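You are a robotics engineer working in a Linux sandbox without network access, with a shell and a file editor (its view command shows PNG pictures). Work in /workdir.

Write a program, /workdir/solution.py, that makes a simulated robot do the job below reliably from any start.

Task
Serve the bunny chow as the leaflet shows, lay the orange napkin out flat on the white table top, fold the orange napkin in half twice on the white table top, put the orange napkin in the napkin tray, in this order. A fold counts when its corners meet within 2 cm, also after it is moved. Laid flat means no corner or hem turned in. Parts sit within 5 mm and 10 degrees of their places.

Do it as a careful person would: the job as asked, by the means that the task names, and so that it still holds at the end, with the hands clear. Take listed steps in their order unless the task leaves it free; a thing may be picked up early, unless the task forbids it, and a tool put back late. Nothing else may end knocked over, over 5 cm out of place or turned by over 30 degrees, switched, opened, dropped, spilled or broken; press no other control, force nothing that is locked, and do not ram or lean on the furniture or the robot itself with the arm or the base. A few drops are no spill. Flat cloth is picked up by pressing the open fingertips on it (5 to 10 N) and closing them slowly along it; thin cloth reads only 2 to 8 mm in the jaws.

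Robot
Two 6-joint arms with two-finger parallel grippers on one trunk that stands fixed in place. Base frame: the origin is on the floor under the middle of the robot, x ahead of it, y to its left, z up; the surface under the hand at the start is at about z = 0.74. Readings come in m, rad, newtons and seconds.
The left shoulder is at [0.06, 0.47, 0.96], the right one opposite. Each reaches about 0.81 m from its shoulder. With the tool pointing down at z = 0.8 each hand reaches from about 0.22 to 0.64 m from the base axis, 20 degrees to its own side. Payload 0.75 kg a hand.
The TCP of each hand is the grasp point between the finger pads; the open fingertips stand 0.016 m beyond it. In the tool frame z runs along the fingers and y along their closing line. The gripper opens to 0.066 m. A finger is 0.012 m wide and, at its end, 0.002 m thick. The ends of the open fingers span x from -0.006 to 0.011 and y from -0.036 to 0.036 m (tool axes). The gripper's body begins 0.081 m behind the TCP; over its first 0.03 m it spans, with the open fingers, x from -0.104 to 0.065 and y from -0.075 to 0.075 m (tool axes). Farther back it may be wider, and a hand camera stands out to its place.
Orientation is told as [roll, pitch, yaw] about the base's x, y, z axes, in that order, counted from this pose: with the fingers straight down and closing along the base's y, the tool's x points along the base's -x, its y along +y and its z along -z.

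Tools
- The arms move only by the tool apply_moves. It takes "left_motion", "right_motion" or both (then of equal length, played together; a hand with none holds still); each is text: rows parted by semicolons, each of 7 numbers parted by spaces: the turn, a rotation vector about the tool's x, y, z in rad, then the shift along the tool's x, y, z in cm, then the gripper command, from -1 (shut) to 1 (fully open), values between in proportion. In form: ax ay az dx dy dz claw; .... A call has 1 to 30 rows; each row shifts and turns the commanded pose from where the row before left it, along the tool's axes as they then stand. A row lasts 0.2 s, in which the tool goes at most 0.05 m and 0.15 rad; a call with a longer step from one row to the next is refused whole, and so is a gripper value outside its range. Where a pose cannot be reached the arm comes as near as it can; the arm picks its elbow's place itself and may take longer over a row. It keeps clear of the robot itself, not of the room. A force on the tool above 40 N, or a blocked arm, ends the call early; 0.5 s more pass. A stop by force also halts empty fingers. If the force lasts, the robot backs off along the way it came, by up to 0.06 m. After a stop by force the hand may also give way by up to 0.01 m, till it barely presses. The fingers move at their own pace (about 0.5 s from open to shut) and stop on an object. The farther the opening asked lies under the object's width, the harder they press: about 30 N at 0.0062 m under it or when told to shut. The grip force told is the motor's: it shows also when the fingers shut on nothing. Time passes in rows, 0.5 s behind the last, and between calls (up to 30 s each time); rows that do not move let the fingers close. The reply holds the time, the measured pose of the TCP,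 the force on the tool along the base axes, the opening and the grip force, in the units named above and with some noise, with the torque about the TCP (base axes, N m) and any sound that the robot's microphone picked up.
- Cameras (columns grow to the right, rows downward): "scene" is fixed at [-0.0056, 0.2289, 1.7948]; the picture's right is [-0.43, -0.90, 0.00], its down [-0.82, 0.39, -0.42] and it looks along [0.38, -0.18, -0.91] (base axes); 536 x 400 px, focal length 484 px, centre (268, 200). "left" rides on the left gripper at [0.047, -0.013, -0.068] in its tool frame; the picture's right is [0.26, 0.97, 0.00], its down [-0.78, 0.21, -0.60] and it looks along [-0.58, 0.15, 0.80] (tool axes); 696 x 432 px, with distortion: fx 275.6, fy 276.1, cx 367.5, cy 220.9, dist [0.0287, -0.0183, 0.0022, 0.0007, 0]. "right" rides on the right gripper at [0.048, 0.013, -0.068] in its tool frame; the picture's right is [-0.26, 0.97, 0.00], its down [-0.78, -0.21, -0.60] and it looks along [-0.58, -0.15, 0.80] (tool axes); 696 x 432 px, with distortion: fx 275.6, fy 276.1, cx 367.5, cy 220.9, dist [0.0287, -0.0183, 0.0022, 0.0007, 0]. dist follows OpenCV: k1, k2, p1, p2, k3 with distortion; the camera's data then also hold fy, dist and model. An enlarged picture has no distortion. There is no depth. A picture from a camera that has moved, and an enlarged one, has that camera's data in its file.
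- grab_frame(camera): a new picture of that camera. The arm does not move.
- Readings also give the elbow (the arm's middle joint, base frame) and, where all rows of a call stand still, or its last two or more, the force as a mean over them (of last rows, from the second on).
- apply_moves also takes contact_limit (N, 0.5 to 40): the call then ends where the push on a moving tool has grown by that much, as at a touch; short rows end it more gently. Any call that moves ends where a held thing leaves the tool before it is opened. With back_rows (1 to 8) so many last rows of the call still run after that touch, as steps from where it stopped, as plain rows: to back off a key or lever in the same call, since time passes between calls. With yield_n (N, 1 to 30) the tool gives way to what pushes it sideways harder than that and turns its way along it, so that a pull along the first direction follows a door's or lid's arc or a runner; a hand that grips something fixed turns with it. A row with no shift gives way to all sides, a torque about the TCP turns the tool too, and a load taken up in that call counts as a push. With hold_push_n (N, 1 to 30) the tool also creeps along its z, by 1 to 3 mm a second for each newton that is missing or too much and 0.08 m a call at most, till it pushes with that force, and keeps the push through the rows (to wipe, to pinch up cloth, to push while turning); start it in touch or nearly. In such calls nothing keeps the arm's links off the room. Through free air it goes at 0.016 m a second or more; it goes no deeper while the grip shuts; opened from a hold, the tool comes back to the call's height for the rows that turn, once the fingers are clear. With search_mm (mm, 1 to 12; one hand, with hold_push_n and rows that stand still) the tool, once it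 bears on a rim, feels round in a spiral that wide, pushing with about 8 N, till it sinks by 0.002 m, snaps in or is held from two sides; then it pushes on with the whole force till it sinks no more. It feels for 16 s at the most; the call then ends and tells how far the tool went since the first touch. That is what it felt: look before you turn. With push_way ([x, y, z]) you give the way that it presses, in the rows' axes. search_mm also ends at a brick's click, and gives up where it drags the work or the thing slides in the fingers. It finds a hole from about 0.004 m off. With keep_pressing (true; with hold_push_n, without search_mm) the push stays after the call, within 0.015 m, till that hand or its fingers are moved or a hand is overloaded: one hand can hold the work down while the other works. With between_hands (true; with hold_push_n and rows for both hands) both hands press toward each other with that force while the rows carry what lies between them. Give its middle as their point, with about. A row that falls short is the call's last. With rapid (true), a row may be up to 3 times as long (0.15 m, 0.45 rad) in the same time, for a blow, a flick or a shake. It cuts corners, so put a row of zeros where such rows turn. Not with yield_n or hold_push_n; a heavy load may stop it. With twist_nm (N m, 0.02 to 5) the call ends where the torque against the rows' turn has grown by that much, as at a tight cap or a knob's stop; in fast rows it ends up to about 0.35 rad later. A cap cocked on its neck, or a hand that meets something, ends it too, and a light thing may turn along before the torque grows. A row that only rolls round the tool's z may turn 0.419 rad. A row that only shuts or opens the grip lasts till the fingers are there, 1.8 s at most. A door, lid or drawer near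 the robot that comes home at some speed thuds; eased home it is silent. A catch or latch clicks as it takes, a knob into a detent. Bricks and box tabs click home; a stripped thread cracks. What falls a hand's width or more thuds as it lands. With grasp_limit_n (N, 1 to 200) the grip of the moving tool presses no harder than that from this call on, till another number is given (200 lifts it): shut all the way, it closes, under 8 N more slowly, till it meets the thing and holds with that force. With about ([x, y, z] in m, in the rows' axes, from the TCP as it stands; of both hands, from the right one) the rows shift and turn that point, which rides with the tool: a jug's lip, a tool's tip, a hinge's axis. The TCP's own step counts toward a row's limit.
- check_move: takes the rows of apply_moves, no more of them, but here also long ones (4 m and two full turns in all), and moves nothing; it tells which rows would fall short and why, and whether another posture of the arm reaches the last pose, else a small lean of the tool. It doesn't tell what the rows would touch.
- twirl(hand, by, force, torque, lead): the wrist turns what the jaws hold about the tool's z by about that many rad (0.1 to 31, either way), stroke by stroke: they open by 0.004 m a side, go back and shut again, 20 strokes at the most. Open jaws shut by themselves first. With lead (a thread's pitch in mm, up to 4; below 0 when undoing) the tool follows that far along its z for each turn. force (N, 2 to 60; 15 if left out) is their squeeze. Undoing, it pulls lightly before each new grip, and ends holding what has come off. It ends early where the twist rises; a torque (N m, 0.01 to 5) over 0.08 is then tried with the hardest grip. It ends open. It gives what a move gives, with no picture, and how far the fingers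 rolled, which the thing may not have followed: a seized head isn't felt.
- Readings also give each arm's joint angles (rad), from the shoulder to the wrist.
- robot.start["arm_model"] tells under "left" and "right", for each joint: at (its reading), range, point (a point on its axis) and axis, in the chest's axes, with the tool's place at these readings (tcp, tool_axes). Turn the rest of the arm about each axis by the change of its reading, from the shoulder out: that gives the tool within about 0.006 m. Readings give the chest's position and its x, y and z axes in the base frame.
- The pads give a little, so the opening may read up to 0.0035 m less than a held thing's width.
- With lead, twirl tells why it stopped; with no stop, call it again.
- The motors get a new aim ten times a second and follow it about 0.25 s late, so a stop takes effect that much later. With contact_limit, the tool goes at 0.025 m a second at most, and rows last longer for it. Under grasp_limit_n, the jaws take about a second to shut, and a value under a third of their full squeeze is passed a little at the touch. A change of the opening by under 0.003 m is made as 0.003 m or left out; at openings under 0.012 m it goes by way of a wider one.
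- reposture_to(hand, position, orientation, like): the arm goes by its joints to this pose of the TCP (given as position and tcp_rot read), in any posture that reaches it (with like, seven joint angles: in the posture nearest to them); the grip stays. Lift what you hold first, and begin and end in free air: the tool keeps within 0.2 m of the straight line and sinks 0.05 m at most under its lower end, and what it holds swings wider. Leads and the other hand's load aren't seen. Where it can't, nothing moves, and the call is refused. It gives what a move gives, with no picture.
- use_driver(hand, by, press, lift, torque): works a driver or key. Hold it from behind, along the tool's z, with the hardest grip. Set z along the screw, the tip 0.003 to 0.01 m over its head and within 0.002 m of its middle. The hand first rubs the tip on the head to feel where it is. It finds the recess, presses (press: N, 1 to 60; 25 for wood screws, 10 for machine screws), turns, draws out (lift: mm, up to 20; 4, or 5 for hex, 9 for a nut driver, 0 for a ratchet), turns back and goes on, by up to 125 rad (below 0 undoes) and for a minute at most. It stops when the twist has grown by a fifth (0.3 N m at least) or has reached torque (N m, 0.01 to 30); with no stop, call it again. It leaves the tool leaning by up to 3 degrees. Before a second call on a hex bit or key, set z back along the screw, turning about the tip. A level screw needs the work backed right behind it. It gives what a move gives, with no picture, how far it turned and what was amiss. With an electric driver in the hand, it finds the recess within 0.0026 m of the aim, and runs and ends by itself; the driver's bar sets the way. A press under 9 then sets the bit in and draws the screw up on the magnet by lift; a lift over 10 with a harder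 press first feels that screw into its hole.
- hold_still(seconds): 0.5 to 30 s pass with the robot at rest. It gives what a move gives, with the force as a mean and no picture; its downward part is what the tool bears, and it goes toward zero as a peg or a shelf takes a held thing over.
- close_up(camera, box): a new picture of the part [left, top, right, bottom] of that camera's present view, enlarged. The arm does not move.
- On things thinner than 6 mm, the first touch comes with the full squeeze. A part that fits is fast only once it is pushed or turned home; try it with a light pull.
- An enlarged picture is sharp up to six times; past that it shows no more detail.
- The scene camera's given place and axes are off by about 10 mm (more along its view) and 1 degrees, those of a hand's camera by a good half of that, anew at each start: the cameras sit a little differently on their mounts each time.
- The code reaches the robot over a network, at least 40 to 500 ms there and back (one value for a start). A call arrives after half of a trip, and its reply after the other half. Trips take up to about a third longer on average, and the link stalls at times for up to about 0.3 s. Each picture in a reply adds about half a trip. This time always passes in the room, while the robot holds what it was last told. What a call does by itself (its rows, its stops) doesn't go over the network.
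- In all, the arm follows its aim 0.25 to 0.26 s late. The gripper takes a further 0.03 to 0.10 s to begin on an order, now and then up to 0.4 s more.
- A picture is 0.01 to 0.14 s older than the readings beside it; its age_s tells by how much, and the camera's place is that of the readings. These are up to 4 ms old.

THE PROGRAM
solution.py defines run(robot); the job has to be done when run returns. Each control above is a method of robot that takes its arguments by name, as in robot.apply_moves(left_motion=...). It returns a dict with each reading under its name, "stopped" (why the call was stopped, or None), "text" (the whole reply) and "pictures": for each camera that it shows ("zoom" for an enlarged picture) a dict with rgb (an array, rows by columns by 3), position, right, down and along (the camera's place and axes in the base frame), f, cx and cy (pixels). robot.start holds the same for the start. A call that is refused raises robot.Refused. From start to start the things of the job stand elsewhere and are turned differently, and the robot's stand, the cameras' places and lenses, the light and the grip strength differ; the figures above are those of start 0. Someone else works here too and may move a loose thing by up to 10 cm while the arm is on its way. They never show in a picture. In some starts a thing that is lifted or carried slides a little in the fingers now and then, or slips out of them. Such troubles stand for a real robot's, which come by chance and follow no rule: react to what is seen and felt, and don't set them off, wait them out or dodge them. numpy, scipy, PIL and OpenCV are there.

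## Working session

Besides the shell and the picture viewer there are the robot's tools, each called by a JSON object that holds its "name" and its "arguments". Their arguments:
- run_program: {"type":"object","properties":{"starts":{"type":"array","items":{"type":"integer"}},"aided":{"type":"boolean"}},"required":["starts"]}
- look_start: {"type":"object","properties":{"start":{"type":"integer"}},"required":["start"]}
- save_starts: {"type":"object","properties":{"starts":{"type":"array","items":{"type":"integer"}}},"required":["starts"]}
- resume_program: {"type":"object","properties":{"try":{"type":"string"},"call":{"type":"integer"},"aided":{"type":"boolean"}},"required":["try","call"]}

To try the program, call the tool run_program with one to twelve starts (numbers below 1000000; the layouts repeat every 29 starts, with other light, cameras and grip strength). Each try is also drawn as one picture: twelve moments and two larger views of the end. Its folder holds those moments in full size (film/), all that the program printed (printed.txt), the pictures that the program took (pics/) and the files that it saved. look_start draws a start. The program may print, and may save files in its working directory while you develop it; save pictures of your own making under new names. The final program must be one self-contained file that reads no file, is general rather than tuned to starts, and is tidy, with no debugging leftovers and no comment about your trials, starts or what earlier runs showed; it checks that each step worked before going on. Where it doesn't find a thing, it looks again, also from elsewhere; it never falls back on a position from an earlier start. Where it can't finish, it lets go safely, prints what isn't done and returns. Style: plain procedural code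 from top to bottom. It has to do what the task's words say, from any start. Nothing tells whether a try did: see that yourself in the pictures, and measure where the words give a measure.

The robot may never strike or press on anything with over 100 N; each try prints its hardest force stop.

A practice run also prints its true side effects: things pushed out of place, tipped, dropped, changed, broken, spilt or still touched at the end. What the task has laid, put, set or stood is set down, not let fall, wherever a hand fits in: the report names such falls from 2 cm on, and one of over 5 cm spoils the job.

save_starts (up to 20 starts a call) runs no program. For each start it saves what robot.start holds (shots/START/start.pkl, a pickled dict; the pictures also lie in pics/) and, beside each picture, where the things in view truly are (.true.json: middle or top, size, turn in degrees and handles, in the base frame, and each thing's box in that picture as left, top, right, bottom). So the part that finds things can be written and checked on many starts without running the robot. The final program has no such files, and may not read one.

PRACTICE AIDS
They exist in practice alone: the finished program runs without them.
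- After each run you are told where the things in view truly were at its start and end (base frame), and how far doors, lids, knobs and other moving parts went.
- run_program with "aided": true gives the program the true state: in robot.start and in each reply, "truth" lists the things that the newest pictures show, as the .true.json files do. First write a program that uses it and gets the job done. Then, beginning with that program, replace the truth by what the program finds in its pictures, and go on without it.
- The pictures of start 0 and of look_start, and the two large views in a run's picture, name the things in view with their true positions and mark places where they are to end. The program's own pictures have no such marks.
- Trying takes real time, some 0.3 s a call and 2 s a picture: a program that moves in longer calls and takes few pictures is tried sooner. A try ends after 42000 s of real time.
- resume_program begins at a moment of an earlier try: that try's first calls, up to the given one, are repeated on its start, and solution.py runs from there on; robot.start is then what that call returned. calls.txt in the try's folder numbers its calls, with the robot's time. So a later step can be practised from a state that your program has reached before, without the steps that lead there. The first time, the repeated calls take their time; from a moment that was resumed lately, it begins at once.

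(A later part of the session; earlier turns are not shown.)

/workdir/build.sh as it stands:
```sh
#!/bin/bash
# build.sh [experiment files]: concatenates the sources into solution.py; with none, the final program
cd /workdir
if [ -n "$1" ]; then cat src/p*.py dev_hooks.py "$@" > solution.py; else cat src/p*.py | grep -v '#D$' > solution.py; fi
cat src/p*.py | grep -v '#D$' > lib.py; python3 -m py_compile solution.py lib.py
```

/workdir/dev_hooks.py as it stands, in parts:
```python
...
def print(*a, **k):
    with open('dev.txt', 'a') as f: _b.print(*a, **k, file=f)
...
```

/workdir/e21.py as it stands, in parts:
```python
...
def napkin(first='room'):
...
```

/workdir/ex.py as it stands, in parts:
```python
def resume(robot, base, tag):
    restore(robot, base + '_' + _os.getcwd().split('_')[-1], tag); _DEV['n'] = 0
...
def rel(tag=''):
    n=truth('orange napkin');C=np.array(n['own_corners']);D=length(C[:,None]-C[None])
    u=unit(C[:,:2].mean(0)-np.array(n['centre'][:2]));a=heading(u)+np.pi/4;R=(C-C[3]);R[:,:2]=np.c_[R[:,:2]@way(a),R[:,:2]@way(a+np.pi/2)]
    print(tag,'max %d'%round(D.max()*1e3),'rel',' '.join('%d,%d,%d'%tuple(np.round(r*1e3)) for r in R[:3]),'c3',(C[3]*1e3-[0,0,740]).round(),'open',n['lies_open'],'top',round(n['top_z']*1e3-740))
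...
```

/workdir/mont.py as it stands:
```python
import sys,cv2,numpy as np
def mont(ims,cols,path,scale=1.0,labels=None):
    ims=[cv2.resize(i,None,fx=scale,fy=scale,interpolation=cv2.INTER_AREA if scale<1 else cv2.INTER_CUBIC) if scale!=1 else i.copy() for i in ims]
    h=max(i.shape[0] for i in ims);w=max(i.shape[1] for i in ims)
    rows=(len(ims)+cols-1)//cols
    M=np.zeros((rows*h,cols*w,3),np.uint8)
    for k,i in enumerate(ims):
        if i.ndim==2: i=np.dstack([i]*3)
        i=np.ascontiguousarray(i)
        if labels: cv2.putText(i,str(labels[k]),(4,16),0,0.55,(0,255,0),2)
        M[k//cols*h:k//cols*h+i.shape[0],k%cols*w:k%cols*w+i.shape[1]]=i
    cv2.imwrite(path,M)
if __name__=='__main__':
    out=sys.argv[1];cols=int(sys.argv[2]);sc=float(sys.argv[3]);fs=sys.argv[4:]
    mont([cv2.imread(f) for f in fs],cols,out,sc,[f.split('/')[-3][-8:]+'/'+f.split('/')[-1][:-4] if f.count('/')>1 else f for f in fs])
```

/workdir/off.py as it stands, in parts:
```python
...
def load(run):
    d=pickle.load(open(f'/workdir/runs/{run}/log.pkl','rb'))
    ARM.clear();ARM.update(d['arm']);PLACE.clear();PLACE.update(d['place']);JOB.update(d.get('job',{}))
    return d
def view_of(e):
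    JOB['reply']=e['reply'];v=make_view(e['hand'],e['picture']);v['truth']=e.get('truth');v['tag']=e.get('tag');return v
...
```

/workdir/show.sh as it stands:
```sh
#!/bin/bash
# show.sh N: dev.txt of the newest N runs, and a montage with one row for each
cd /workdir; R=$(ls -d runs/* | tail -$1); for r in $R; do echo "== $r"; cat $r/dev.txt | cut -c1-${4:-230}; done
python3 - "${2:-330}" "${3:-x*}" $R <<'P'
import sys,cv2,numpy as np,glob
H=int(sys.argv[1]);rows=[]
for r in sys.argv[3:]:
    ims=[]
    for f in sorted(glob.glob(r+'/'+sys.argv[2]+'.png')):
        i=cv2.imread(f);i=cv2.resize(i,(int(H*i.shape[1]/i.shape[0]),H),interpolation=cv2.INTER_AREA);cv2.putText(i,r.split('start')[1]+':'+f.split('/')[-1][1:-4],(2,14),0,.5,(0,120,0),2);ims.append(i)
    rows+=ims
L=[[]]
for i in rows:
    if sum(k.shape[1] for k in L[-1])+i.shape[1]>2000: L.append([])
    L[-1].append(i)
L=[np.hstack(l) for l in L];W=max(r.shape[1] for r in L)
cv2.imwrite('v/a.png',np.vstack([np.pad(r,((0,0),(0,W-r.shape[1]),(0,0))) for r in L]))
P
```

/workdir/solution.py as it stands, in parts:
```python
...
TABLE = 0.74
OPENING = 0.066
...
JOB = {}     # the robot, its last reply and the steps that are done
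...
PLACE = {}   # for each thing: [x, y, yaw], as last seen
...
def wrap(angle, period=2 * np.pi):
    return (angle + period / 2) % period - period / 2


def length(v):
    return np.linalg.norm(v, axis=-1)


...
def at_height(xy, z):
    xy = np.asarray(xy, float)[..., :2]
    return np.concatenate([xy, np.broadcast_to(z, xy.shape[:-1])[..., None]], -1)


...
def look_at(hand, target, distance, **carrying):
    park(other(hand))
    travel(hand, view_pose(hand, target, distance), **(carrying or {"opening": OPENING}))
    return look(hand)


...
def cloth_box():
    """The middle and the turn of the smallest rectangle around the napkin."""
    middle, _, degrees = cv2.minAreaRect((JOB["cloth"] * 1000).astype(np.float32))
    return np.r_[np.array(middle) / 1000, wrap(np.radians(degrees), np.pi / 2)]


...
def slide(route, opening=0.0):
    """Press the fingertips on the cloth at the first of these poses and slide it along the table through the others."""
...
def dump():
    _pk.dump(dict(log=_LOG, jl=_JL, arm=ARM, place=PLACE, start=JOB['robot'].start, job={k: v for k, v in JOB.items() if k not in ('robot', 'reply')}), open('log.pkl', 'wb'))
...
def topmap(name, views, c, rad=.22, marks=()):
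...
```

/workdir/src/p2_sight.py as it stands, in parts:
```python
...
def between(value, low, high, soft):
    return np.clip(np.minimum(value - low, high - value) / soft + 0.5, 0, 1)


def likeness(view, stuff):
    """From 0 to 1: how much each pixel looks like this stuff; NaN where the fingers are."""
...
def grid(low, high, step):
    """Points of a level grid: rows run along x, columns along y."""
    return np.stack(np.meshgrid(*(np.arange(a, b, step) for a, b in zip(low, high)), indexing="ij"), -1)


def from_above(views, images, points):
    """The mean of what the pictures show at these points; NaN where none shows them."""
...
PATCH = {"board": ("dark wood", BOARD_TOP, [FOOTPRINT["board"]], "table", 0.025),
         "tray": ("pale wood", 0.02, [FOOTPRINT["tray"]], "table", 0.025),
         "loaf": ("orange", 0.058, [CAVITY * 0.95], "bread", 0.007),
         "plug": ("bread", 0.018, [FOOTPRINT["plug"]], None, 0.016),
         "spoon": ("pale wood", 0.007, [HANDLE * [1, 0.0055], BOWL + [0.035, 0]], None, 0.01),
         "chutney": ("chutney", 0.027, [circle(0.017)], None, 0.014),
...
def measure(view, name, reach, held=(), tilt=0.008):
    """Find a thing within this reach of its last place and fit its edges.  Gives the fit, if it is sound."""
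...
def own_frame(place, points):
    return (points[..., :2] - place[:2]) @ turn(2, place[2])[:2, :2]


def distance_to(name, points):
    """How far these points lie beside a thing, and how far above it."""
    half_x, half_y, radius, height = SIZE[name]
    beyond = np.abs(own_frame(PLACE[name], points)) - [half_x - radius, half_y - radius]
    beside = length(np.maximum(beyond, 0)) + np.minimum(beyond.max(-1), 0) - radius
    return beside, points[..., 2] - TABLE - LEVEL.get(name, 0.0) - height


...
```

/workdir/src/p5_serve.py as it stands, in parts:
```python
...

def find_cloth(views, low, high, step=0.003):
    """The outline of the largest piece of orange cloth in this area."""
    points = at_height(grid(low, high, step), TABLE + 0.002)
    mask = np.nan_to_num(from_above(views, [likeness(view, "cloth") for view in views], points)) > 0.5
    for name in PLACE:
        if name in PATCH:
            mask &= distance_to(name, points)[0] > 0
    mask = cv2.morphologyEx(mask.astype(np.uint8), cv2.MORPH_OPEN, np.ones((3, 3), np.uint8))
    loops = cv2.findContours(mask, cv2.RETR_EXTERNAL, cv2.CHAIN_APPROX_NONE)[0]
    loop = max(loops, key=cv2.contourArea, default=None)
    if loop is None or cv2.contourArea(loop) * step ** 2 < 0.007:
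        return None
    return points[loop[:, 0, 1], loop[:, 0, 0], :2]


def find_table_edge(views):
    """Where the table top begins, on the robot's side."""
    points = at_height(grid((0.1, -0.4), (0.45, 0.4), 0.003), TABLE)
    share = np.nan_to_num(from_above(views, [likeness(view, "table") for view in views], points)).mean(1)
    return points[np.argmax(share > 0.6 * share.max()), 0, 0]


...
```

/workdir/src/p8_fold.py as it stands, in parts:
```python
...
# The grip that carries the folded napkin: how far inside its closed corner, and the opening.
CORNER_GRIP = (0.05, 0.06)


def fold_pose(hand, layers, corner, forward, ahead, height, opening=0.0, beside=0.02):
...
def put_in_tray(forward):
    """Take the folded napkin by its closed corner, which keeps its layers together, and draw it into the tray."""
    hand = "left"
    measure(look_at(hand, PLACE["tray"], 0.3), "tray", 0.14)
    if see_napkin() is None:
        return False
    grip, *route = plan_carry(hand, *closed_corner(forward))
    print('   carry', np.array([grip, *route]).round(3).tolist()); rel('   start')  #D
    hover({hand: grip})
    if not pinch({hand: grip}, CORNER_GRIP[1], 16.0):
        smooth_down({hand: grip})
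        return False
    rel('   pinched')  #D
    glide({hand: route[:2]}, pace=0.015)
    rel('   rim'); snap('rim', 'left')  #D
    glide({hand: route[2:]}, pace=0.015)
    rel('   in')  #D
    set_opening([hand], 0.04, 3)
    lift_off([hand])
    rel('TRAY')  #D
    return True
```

View /workdir/v/a.png

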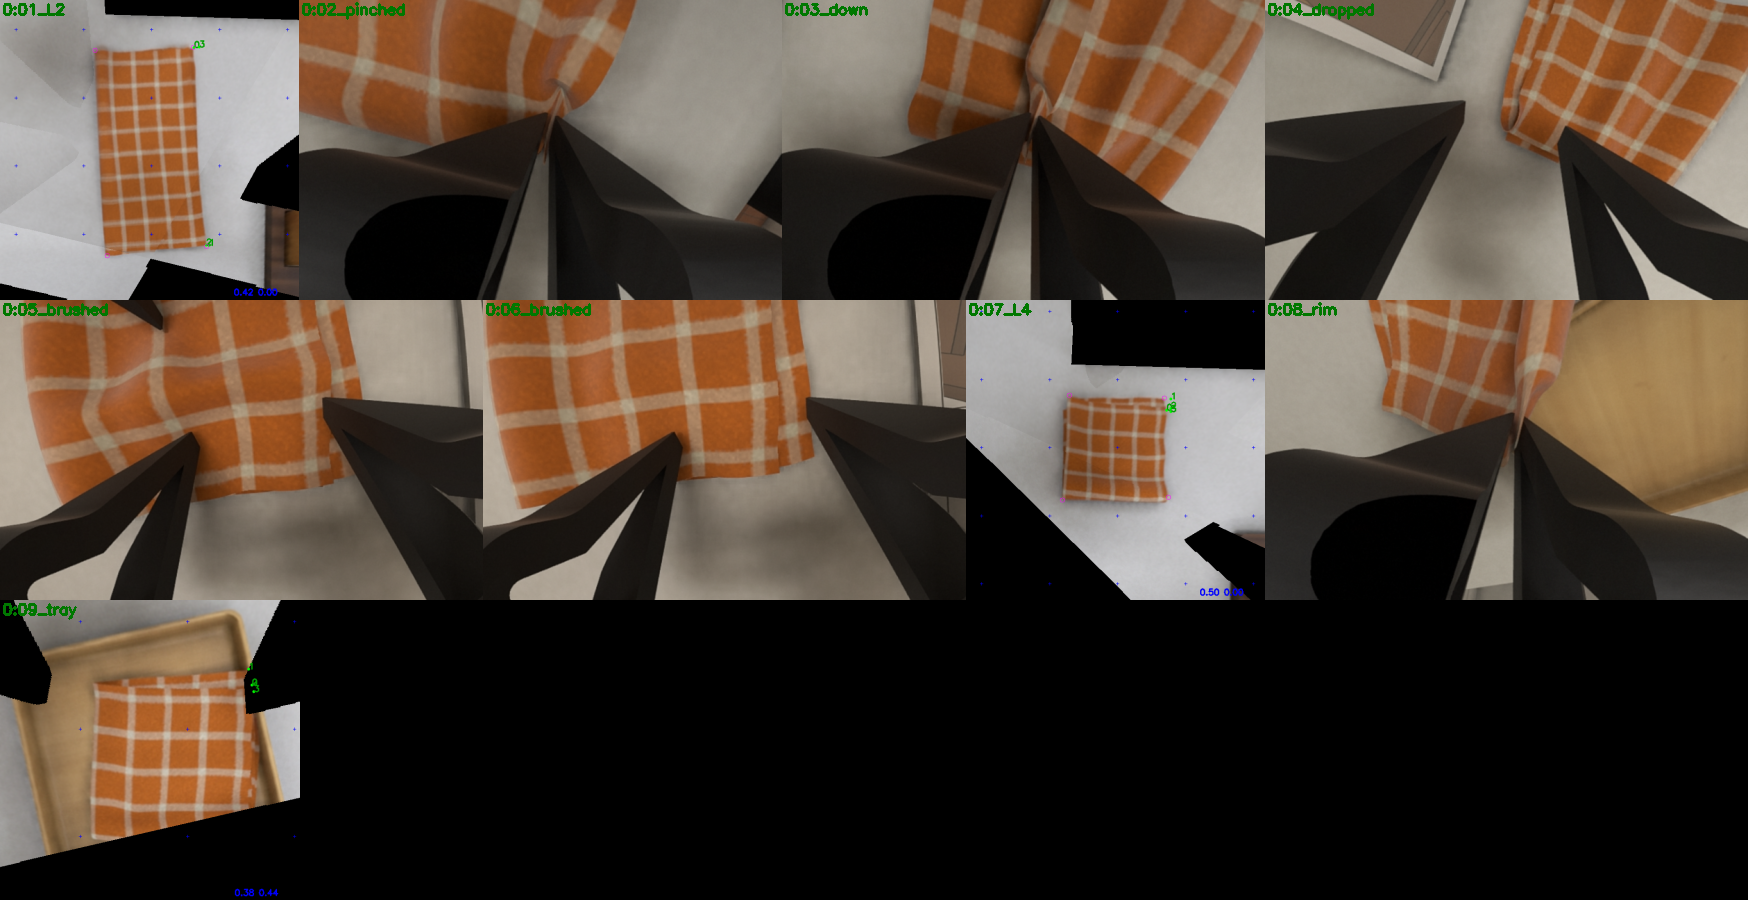

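```bash
cd /workdir && sed -n 1,215p src/p2_sight.py; cat off.py
```

```text
# ---------------------------------------------------------------- pictures

def camera_axes(picture):
    u, _, v = np.linalg.svd(np.array([picture["right"], picture["down"], picture["along"]], float).T)
    return u @ v


def camera_at(hand, tcp, axes, fault):
    """Place and axes of a hand's camera when its tool is here."""
    offset, mounted = ARM[hand]["mount"]
    return tcp + axes @ (offset + fault[9:12]), axes @ spin(fault[12:15]) @ mounted


def project(view, points):
    local = (points - view["eye"]) @ view["axes"]
    return local[..., :2] / np.maximum(local[..., 2:], 1e-4) * view["focal"] + view["centre"]


def sample(image, pixels, outside=np.nan):
    pixels = np.clip(pixels, -9, 9999).astype(np.float32)
    return cv2.remap(image, pixels[..., 0], pixels[..., 1], cv2.INTER_LINEAR, borderValue=(outside,) * 3)


def finger_points(opening, sign, back):
    """The four corners of a finger's cross-section, so far behind its end (tool frame)."""
    inner, outer = opening / 2 + 0.092 * back, opening / 2 + 0.0017 + 0.407 * back
    near, far, z = 0.0085 + 0.204 * back, -0.0014 - 0.352 * back, TIP[2] - back
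    return np.array([[near, sign * outer, z], [near, sign * inner, z], [far, sign * inner, z], [far, sign * outer, z]])


def place_view(view):
    """Work out where a picture was taken from, and which part of it the fingers leave free."""
    hand, fault = view["hand"], ARM[view["hand"]]["fault"]
    tcp, axes = true_tool(hand, view["joints"], fault)
    view["eye"], view["axes"] = camera_at(hand, tcp, axes, fault)
    view["tool"] = (tcp + axes @ TIP, axes)
    free = view["inside"].copy()
    for sign in (-1, 1):
        wedge = np.vstack([finger_points(view["gap"], sign, back) for back in (0.0, 0.07)])
        root = np.vstack([finger_points(view["gap"], sign, back) for back in (0.033, 0.07)])
        root = np.vstack([root, finger_points(view["gap"] + 0.03, sign, 0.047), finger_points(view["gap"] + 0.05, sign, 0.06)])
        for points in (wedge, root):
            outline = cv2.convexHull(np.clip(project(view, tcp + points @ axes.T), -3000, 3000).astype(np.int32))
            cv2.fillConvexPoly(free, outline, 0)
    view["free"] = cv2.erode(free, np.ones((7, 7), np.uint8)) > 0
    return view


def table_colour(rgb, cast):
    """The colour of the white table in this picture; cast is its hue, if that is known."""
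    pixels = cv2.blur(rgb, (5, 5))[::4, ::4].reshape(-1, 3) + 1.0
    if cast is not None:
        grey = np.ptp(np.log(pixels / cast), axis=1) < 0.07
        grey &= pixels[:, 1] > 0.5 * cast[1]
        if grey.mean() < 0.1:
            return cast
        pixels = pixels[grey]
    colour = np.median(pixels[pixels[:, 2] >= np.percentile(pixels[:, 2], 75)], 0)
    return colour if cast is None else cast / cast[1] * colour[1]


def make_view(hand, picture):
    """A hand camera's picture, freed of distortion and measured against the table's colour.
    'tone' holds brightness, redness and yellowness as differences, 'hue' as log ratios."""
    focal = np.array([picture["f"], picture.get("fy", picture["f"])], float)
    centre = np.array([picture["cx"], picture["cy"]], float)
    matrix = np.array([[focal[0], 0, centre[0]], [0, focal[1], centre[1]], [0, 0, 1]])
    dist = np.array(picture.get("dist", np.zeros(5)), float)
    rgb = cv2.undistort(picture["rgb"], matrix, dist)
    inside = (cv2.undistort(np.full(rgb.shape[:2], 255, np.uint8), matrix, dist) == 255).astype(np.uint8)
    white = table_colour(rgb, ARM[hand]["white"])
    level = (cv2.GaussianBlur(rgb.astype(np.float32), (0, 0), 0.7) / white).astype(np.float32)
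    mix = np.array([[0, 1, 0], [1, -1, 0], [0, 1, -1]], np.float32)
    offset, mounted = ARM[hand]["mount"]
    axes = camera_axes(picture) @ mounted.T
    return place_view(dict(hand=hand, rgb=rgb, inside=inside, focal=focal, centre=centre, gap=gap(hand), white=white,
                           tone=cv2.transform(level, mix), hue=cv2.transform(np.log(level + 0.045), mix),
                           joints=inverse(hand, picture["position"] - axes @ offset, axes)))


def look(hand):
    """A picture taken once the hand has come to rest."""
    tcp, axes = read_tool(hand, JOB["reply"])
    last = tcp + axes @ ARM[hand]["mount"][0]
    for _ in range(4):
        picture = JOB["robot"].grab_frame(camera=hand)["pictures"][hand]
        moved, last = length(last - picture["position"]), np.array(picture["position"])
        if moved < 0.0007:
            break
    return make_view(hand, picture)


def shown(view, points):
    """The share of these points that lie in the free part of the picture."""
    return float(sample(view["free"].astype(np.float32), project(view, points)[None], 0.0).mean())


def between(value, low, high, soft):
    return np.clip(np.minimum(value - low, high - value) / soft + 0.5, 0, 1)


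def likeness(view, stuff):
    """From 0 to 1: how much each pixel looks like this stuff; NaN where the fingers are."""
    light, red, yellow = np.moveaxis(view["hue"], -1, 0)
    if stuff == "table":
        like = between(np.hypot(red, yellow), -1, 0.055, 0.04) * between(light, -0.9, 9, 0.3)
    elif stuff == "dark wood":
        like = between(red, 0.07, 0.36, 0.06) * between(yellow - red, -0.25, 0.03, 0.06) * between(light, -9, -0.35, 0.2)
    elif stuff == "pale wood":
        like = between(red, 0.09, 0.29, 0.05) * between(yellow - red, 0.07, 0.33, 0.06) * between(light, -1.1, 9, 0.2)
    elif stuff == "bread":
        like = between(red, 0.012, 0.1, 0.025) * between(yellow, 0.075, 0.25, 0.04) * between(light, -0.7, 9, 0.2)
    elif stuff == "orange":
        like = between(red, 0.28, 9, 0.1) * between(yellow, 0.3, 9, 0.1) * between(light, -1.3, 9, 0.2)
    elif stuff == "cloth":
        near = cv2.dilate(((red > 0.33) & (yellow > 0.2) & (light > -1.9)).astype(np.uint8), np.ones((15, 15), np.uint8))
        like = near * between(red, 0.12, 9, 0.1) * between(yellow, 0.06, 9, 0.04)
    elif stuff == "chutney":
        like = between(red, 0.15, 9, 0.1) * between(red - yellow, 0.1, 9, 0.1) * between(light, -9, -0.9, 0.3)
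    else:
        like = between(red, -0.09, -0.008, 0.016) * between(yellow, 0.04, 0.2, 0.03) * between(light, -0.7, 9, 0.2)
    return np.where(view["free"], like, np.nan).astype(np.float32)


def grid(low, high, step):
    """Points of a level grid: rows run along x, columns along y."""
    return np.stack(np.meshgrid(*(np.arange(a, b, step) for a, b in zip(low, high)), indexing="ij"), -1)


def from_above(views, images, points):
    """The mean of what the pictures show at these points; NaN where none shows them."""
    total = weight = 0.0
    for view, image in zip(views, images):
        seen = sample(image, project(view, points))
        steep = (unit(view["eye"] - points)[..., 2] ** 4) * ~np.isnan(seen) * ~behind_leaflet(view["eye"], points)
        total, weight = total + np.nan_to_num(seen) * steep, weight + steep
    return np.where(weight > 0.02, total / np.maximum(weight, 1e-9), np.nan).astype(np.float32)


# ---------------------------------------------------------------- the things' shapes

def rounded(half_x, half_y, radius, centre=(0.0, 0.0)):
    """A rectangle with round corners, anticlockwise; a circle where all three sizes agree."""
    angles = (np.arange(4)[:, None] + np.linspace(0, 1, 11)) * np.pi / 2
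    corners = np.array([[1, 1], [-1, 1], [-1, -1], [1, -1]]) * [half_x - radius, half_y - radius]
    points = (corners[:, None] + radius * way(angles)).reshape(-1, 2) + centre
    return points[length(points - np.roll(points, 1, 0)) > 1e-6]


def circle(radius, centre=(0.0, 0.0)):
    return rounded(radius, radius, radius, centre)


def edge_points(loop, contrast, step):
    """Rows of [point, direction, contrast] along a closed anticlockwise loop in space.
    The contrast weighs how brightness, redness and yellowness differ inside from outside; NaN is any way."""
    ends = np.vstack([loop, loop[:1]])
    run = np.r_[0, np.cumsum(length(np.diff(ends, axis=0)))]
    along = np.arange(step / 2, run[-1], step)
    piece = np.searchsorted(run, along) - 1
    direction = unit(ends[piece + 1] - ends[piece])
    points = ends[piece] + direction * (along - run[piece])[:, None]
    return np.c_[points, direction, np.tile(contrast, (len(along), 1))]


def as_seen(eye, points, z=0.0):
    """Where these points appear on the level z."""
    return eye[:2] + (points[:, :2] - eye[:2]) * ((eye[2] - z) / np.maximum(eye[2] - points[:, 2:3], 1e-3))


def silhouette(eye, *rings):
    """The outline of the convex body spanned by these (loop, height) rings."""
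    points = np.vstack([at_height(loop, z) for loop, z in rings])
    return points[cv2.convexHull(as_seen(eye, points).astype(np.float32), returnPoints=False)[:, 0]]


def depth_in(loop, points):
    """How far these level points lie inside a loop; below 0 outside."""
    loop = (np.asarray(loop)[:, :2] * 1000).astype(np.float32)
    return np.array([cv2.pointPolygonTest(loop, (1000.0 * x, 1000.0 * y), True) for x, y in points]) / 1000


BOARD_TOP = 0.016
SPOON_SLOT = np.array([(-0.0177, -0.063), (0.0515, -0.063), (0.0515, -0.0726), (0.097, -0.0726),
                       (0.097, -0.0394), (0.0515, -0.0394), (0.0515, -0.049), (-0.0177, -0.049)])
# The leaflet's steps in their order: each part's place on the board and the height of its underside.
SEATS = {"loaf": (-0.064, 0.0, 0.009), "plug": (-0.064, 0.0, 0.06), "chutney": (0.076, 0.05, 0.009),
         "carrot": (0.012, 0.05, 0.009), "raita": (0.044, -0.004, 0.009), "spoon": (0.0397, -0.056, 0.009)}
DISHES = ("chutney", "carrot", "raita")
# Half length, half width, corner radius and height.
SIZE = {"board": (0.112, 0.083, 0.01, BOARD_TOP), "tray": (0.1025, 0.1025, 0.012, 0.028),
        "loaf": (0.029, 0.038, 0.004, 0.06), "plug": (0.02, 0.028, 0.005, 0.024),
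        "spoon": (0.0555, 0.015, 0.012, 0.012), "heap": (0.07, 0.07, 0.07, 0.06),
        **{dish: (0.0222, 0.0222, 0.0222, 0.032) for dish in DISHES}}
FOOTPRINT = {name: rounded(*size[:3]) for name, size in SIZE.items()}
PERIOD = {"board": np.pi, "tray": np.pi / 2, "loaf": np.pi, "plug": np.pi, "spoon": 2 * np.pi}
CAVITY = rounded(0.022, 0.03, 0.0001)
HANDLE = np.array([(-0.0555, -1.0), (-0.02, -1.0), (0.018, -0.8), (0.018, 0.8), (-0.02, 1.0), (-0.0555, 1.0)])
BOWL = circle(1.0) * [0.0205, 0.015]
# Convex bodies, each as (loop, height) rings.
BODIES = {"board": [[(FOOTPRINT["board"], 0.0), (FOOTPRINT["board"], BOARD_TOP)]],
          "tray": [[(FOOTPRINT["tray"] * 0.976, 0.001), (FOOTPRINT["tray"], 0.026)]],
          "loaf": [[(FOOTPRINT["loaf"], 0.0), (FOOTPRINT["loaf"], 0.06)]],
          "plug": [[(rounded(0.02 - inset, 0.028 - inset, 0.005 - inset), z)
                    for inset, z in ((0.002, 0.001), (0.0, 0.005), (0.0, 0.019), (0.002, 0.023))]],
          "spoon": [[(HANDLE * [1, 0.0058 * np.sin(a)], 0.006 - 0.0058 * np.cos(a)) for a in np.arange(1, 6) * np.pi / 6],
                    [(BOWL * 0.75 + [0.035, 0], 0.001), (BOWL + [0.035, 0], 0.009)]],
          **{dish: [[(circle(0.019), 0.0), (FOOTPRINT[dish], 0.031)]] for dish in DISHES}}
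ANY_WAY = (np.nan,) * 3
FILLING = {"chutney": (-2.5, 3, 0), "carrot": (-1, 5, 0), "raita": (2, -4, 6)}


def edges_of(name, eye, bread=ANY_WAY):
# offline helpers
import pickle, copy, cv2, numpy as np
from lib import *
import lib
from mont import mont
np.set_printoptions(precision=4, suppress=True, linewidth=170)
def load(run):
    d=pickle.load(open(f'/workdir/runs/{run}/log.pkl','rb'))
    ARM.clear();ARM.update(d['arm']);PLACE.clear();PLACE.update(d['place']);JOB.update(d.get('job',{}))
    return d
def view_of(e):
    JOB['reply']=e['reply'];v=make_view(e['hand'],e['picture']);v['truth']=e.get('truth');v['tag']=e.get('tag');return v
def draw(view,pts,col=(0,255,0),im=None,s=1):
    im=cv2.resize(view['rgb'][...,::-1],None,fx=s,fy=s,interpolation=cv2.INTER_CUBIC) if im is None else im
    for p in project(view,pts):
        if np.abs(p).max()<3000: cv2.circle(im,(int((p[0]+.5)*s*16-8),int((p[1]+.5)*s*16-8)),10,col,-1,cv2.LINE_AA,4)
    return im
def crop(im,view,pts,s,m=15):
    p=project(view,pts);a=np.maximum(p.min(0)-m,0)*s;b=(p.max(0)+m)*s
    return im[int(a[1]):int(b[1]),int(a[0]):int(b[0])]
```

```bash
cd /workdir && cat > t32.py <<'P'
from off import *
d=load('109_start0');rows=[]
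for e in d['log'][-1:]+[e for e in d['log'] if e['hand']=='left'][-5:-4]:
    v=view_of(e);h=v['hue']
    ims=[v['rgb'][...,::-1]]+[cv2.cvtColor(np.clip(x*255,0,255).astype(np.uint8),cv2.COLOR_GRAY2BGR) for x in (h[...,1],(h[...,1]-.5*h[...,2])*2+.3)]
    rows.append(np.hstack(ims))
    for p in ((300,150),(350,200),(400,120),(250,100),(330,60),(420,220)): print(p,h[p[1],p[0]].round(2),end=' ')
    print()
cv2.imwrite('v/a.png',np.vstack(rows))
P
python3 t32.py
```

```text
(300, 150) [-0.24  0.21  0.19] (350, 200) [-0.43  0.22  0.33] (400, 120) [-0.66  0.56  0.78] (250, 100) [-0.34  0.27  0.21] (330, 60) [-0.57  0.55  0.79] (420, 220) [-0.64  0.22  0.34] 
(300, 150) [-0.23  0.18  0.31] (350, 200) [-0.47  0.21  0.33] (400, 120) [-0.2   0.17  0.31] (250, 100) [-0.06 -0.   -0.01] (330, 60) [-0.16  0.16  0.31] (420, 220) [-0.47  0.03  0.05] 
```

View /workdir/v/a.png

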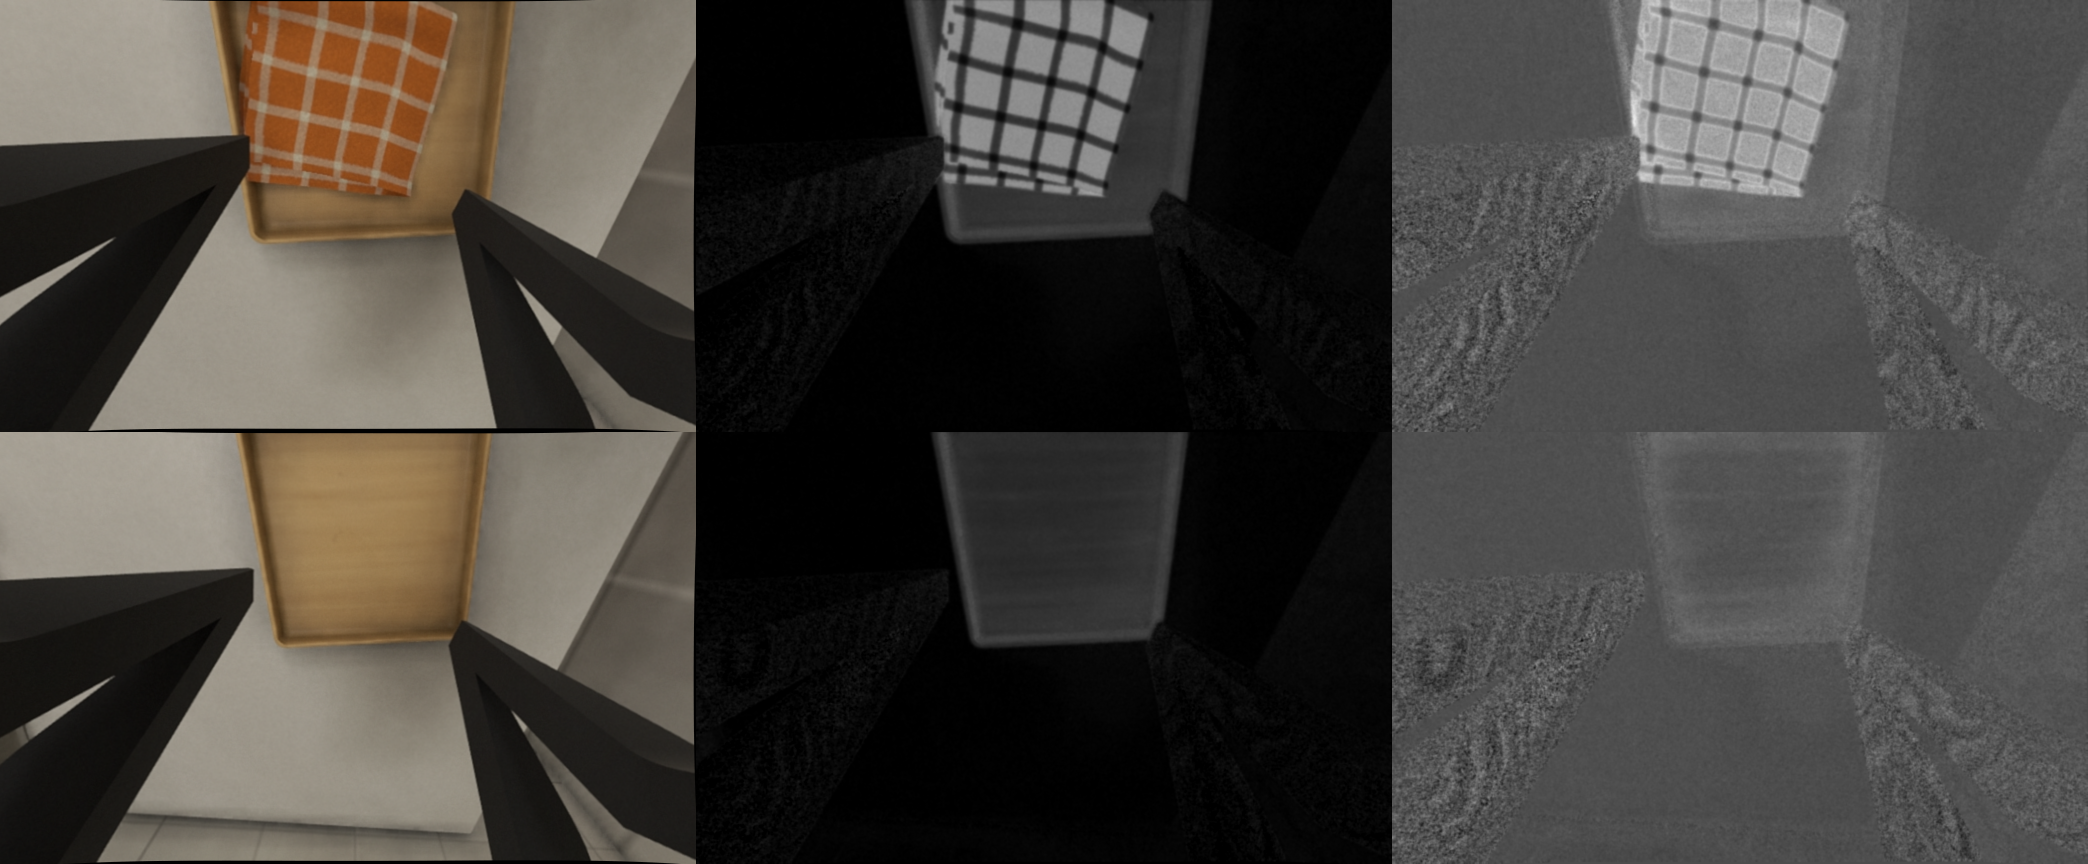

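```bash
cd /workdir && grep -n 'def distance_to' -A14 src/p2_sight.py src/p3_survey.py | cut -c1-170; grep -n 'def measure' -A22 src/p[23]*.py | cut -d- -f3- | cut -c1-170; python3 - <<'P'
s=open('src/p2_sight.py').read()
s=s.replace('''    elif stuff == "chutney":''','''    elif stuff == "cloth on wood":
        like = cv2.morphologyEx(between(red, 0.39, 9, 0.08), cv2.MORPH_CLOSE, np.ones((17, 17), np.uint8))
    elif stuff == "chutney":''')
open('src/p2_sight.py','w').write(s)
s=open('src/p5_serve.py').read()
old=s[s.index('def find_cloth'):s.index('def find_table_edge')]
new='''def largest_piece(mask, points):
    """The outline of the largest piece that this mask marks on a grid of points; None if it is too small for the napkin."""
    mask = cv2.morphologyEx(mask.astype(np.uint8), cv2.MORPH_OPEN, np.ones((3, 3), np.uint8))
    loop = max(cv2.findContours(mask, cv2.RETR_EXTERNAL, cv2.CHAIN_APPROX_NONE)[0], key=cv2.contourArea, default=None)
    if loop is None or cv2.contourArea(loop) * length(points[1, 0] - points[0, 0]) ** 2 < 0.007:
        return None
    return points[loop[:, 0, 1], loop[:, 0, 0], :2]


def find_cloth(views, low, high, step=0.003):
    """The outline of the napkin on the table in this area, or None."""
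    points = at_height(grid(low, high, step), TABLE + 0.002)
    mask = np.nan_to_num(from_above(views, [likeness(view, "cloth") for view in views], points)) > 0.5
    for name in PLACE:
        if name in PATCH:
            mask &= distance_to(name, points)[0] > 0
    return largest_piece(mask, points)


'''
s=s.replace(old,new);open('src/p5_serve.py','w').write(s)
s=open('src/p8_fold.py').read()
s=s.replace('CORNER_GRIP[1], 16.0)','CORNER_GRIP[1], 12.0)')
s+='''

def see_in_tray():
    """Look into the tray.  Gives the outline of the napkin there, or None."""
    views = [look_at("left", PLACE["tray"][:2] + [ahead, 0.0], 0.33) for ahead in (0.02, -0.06)]
    measure(views[1], "tray", 0.0)
    points = at_height(grid(PLACE["tray"][:2] - 0.18, PLACE["tray"][:2] + 0.18, 0.002), TABLE + TRAY_LEVEL)
    JOB["cloth"] = largest_piece(np.nan_to_num(from_above(views, [likeness(view, "cloth on wood") for view in views], points)) > 0.5, points)
    topmap('tray', views, PLACE['tray'], .16, marks=[] if JOB['cloth'] is None else JOB['cloth'][::15]); rel('TRAY')  #D
    return JOB["cloth"]


def square_in_tray():
    """Slide the napkin under two fingertips until it lies within the tray's rim.  True once it is seen to."""
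    for tries_left in (3, 2, 1, 0):
        if see_in_tray() is None:
            return False
        box, reach = cloth_box(), np.abs(own_frame(PLACE["tray"], JOB["cloth"])).max()
        print('   in tray', own_frame(PLACE['tray'], box[:2]).round(3), np.degrees(wrap(PLACE["tray"][2] - box[2], np.pi / 2)).round(), reach.round(3))  #D
        if reach < 0.092 or not tries_left:
            return reach < 0.1
        start = np.r_[at_height(box, TABLE + TRAY_LEVEL), 0.0, 0.0, 0.0]
        end = np.r_[at_height(PLACE["tray"], TABLE + TRAY_LEVEL), 0.0, 0.0, wrap(PLACE["tray"][2] - box[2], np.pi / 2)]
        slide([{"left": pose} for pose in np.linspace(start, end, 3)], OPENING)
'''
s=s.replace('CORNER_GRIP = (0.05, 0.06)\n','CORNER_GRIP = (0.05, 0.06)\nTRAY_LEVEL = 0.011\n')
open('src/p8_fold.py','w').write(s)
P
cat > e36.py <<'P'
def run(robot):
    resume(robot,'109','tray')
    try:
        print(square_in_tray())
    finally: dump()
P
./build.sh ex.py e36.py && python3 undef.py solution.py
```

```text
src/p2_sight.py:398:def distance_to(name, points):
src/p2_sight.py-399-    """How far these points lie beside a thing, and how far above it."""
src/p2_sight.py-400-    half_x, half_y, radius, height = SIZE[name]
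src/p2_sight.py-401-    beyond = np.abs(own_frame(PLACE[name], points)) - [half_x - radius, half_y - radius]
src/p2_sight.py-402-    beside = length(np.maximum(beyond, 0)) + np.minimum(beyond.max(-1), 0) - radius
src/p2_sight.py-403-    return beside, points[..., 2] - TABLE - LEVEL.get(name, 0.0) - height
src/p2_sight.py-404-
src/p2_sight.py-405-
src/p2_sight.py-406-# The leaflet leans back from its lower edge, whose middle and direction are its place.
src/p2_sight.py-407-LEAFLET_HALF, LEAFLET_HEIGHT, LEAFLET_SLOPE = 0.21, 0.265, 0.45
src/p2_sight.py-408-
src/p2_sight.py-409-
src/p2_sight.py-410-def before_leaflet(points):
src/p2_sight.py-411-    return LEAFLET_SLOPE * (points[..., 2] - TABLE) - own_frame(PLACE["leaflet"], points)[..., 0]
src/p2_sight.py-412-
src/p2_sight.py:362:def measure(view, name, reach, held=(), tilt=0.008):
    """Find a thing within this reach of its last place and fit its edges.  Gives the fit, if it is sound."""
    places, level = [PLACE[name]], LEVEL.get(name, 0.0)
    if reach:
        others = [thing for thing in PLACE if thing in PATCH and thing != name and name != "board" and not (level and thing in ("board", "loaf"))]
        guess, score = spot([view], name, PLACE[name][:2] - reach, PLACE[name][:2] + reach, level, others)
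        guess[2] = PLACE[name][2] + wrap(guess[2] - PLACE[name][2], PERIOD.get(name, 1e-9))
        places += [guess] * (score > 0.2)
    on_top = [body_of(part) for part in on_board() if name == "board" or (name, part) == ("loaf", "plug")]
    free = without(view, [*held, *on_top])
    spread = [0.01, 0.01, 0.002 + tilt / 30, tilt, tilt, 0.1 if name in PERIOD else 0.001]
    fit = max((fit_thing(view, name, at_height(place, TABLE + level), turn(2, place[2]), spread, reaches=(14, 8, 4, 2, 2), free=free)
               for place in places), key=lambda fit: fit["met"])
    if fit["share"] < 0.5 or fit["met"] * fit["share"] < (30 if name in ("board", "tray") else 18):
        return None
    settle(name, place_of(fit))
    return fit


def on_board():
    return [part for part in LEVEL if LEVEL[part]]


undefined []
```

{"name": "resume_program", "arguments": {"try": "109_start0", "call": 617, "aided": true}}

```text
start 0: the program ran to its end; ended at 1049 s after 22 calls; force stops 1, the hardest at 46 N; side effects: none; picture: runs/110_start0/film.png
truly, at the start (base frame, m): serving board middle [0.292, -0.208, 0.748], turned -93.0 degrees; curry-filled loaf middle [0.448, -0.098, 0.77], turned 59.0 degrees; bread plug middle [0.383, 0.008, 0.752], turned -14.0 degrees; sambal spoon middle [0.485, -0.198, 0.746], turned -155.0 degrees; carrot sambal dish middle [0.55, -0.083, 0.756], turned 143.0 degrees; chutney dish middle [0.382, -0.402, 0.756], turned -6.0 degrees; raita dish middle [0.277, -0.375, 0.756], turned -136.0 degrees; orange napkin middle [0.471, 0.186, 0.759], its own corners [[0.447, 0.205, 0.741], [0.422, 0.133, 0.749], [0.506, 0.051, 0.741], [0.531, 0.258, 0.743]], 28% lying open; tray top [0.389, 0.428, 0.745], turned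 -78.0 degrees; napkin tray middle [0.389, 0.428, 0.754], turned -78.0 degrees; leaflet middle [0.715, -0.168, 0.873], turned -92.0 degrees
truly, at the end (base frame, m): serving board middle [0.287, -0.284, 0.748], turned -92.0 degrees; curry-filled loaf middle [0.289, -0.221, 0.779], turned -92.0 degrees; bread plug middle [0.289, -0.223, 0.812], turned 88.0 degrees; sambal spoon middle [0.229, -0.323, 0.755], turned -92.0 degrees; carrot sambal dish middle [0.337, -0.298, 0.765], turned 169.0 degrees; chutney dish middle [0.334, -0.362, 0.765], turned -106.0 degrees; raita dish middle [0.282, -0.329, 0.765], turned 134.0 degrees; orange napkin middle [0.382, 0.421, 0.748], its own corners [[0.46, 0.364, 0.747], [0.473, 0.372, 0.747], [0.458, 0.368, 0.752], [0.457, 0.356, 0.748]], 26% lying open; white table top top [0.506, 0.04, 0.74], turned -90.0 degrees; tray top [0.389, 0.428, 0.745], turned -78.0 degrees; napkin tray middle [0.389, 0.428, 0.754], turned -78.0 degrees
```

```bash
cd /workdir && ./show.sh 1 400 'x*' 250
```

```text
== runs/110_start0
TRAY max 22 rel 6,2,-4 21,5,-4 6,2,-3 c3 [435. 338.  30.] open 0.26 top 30
   in tray [-0.007 -0.024] 13.0 0.1
TRAY max 23 rel 4,7,-1 19,13,-1 3,12,4 c3 [457. 356.   8.] open 0.26 top 27
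   in tray [-0.002 -0.006] 2.0 0.082
True
```

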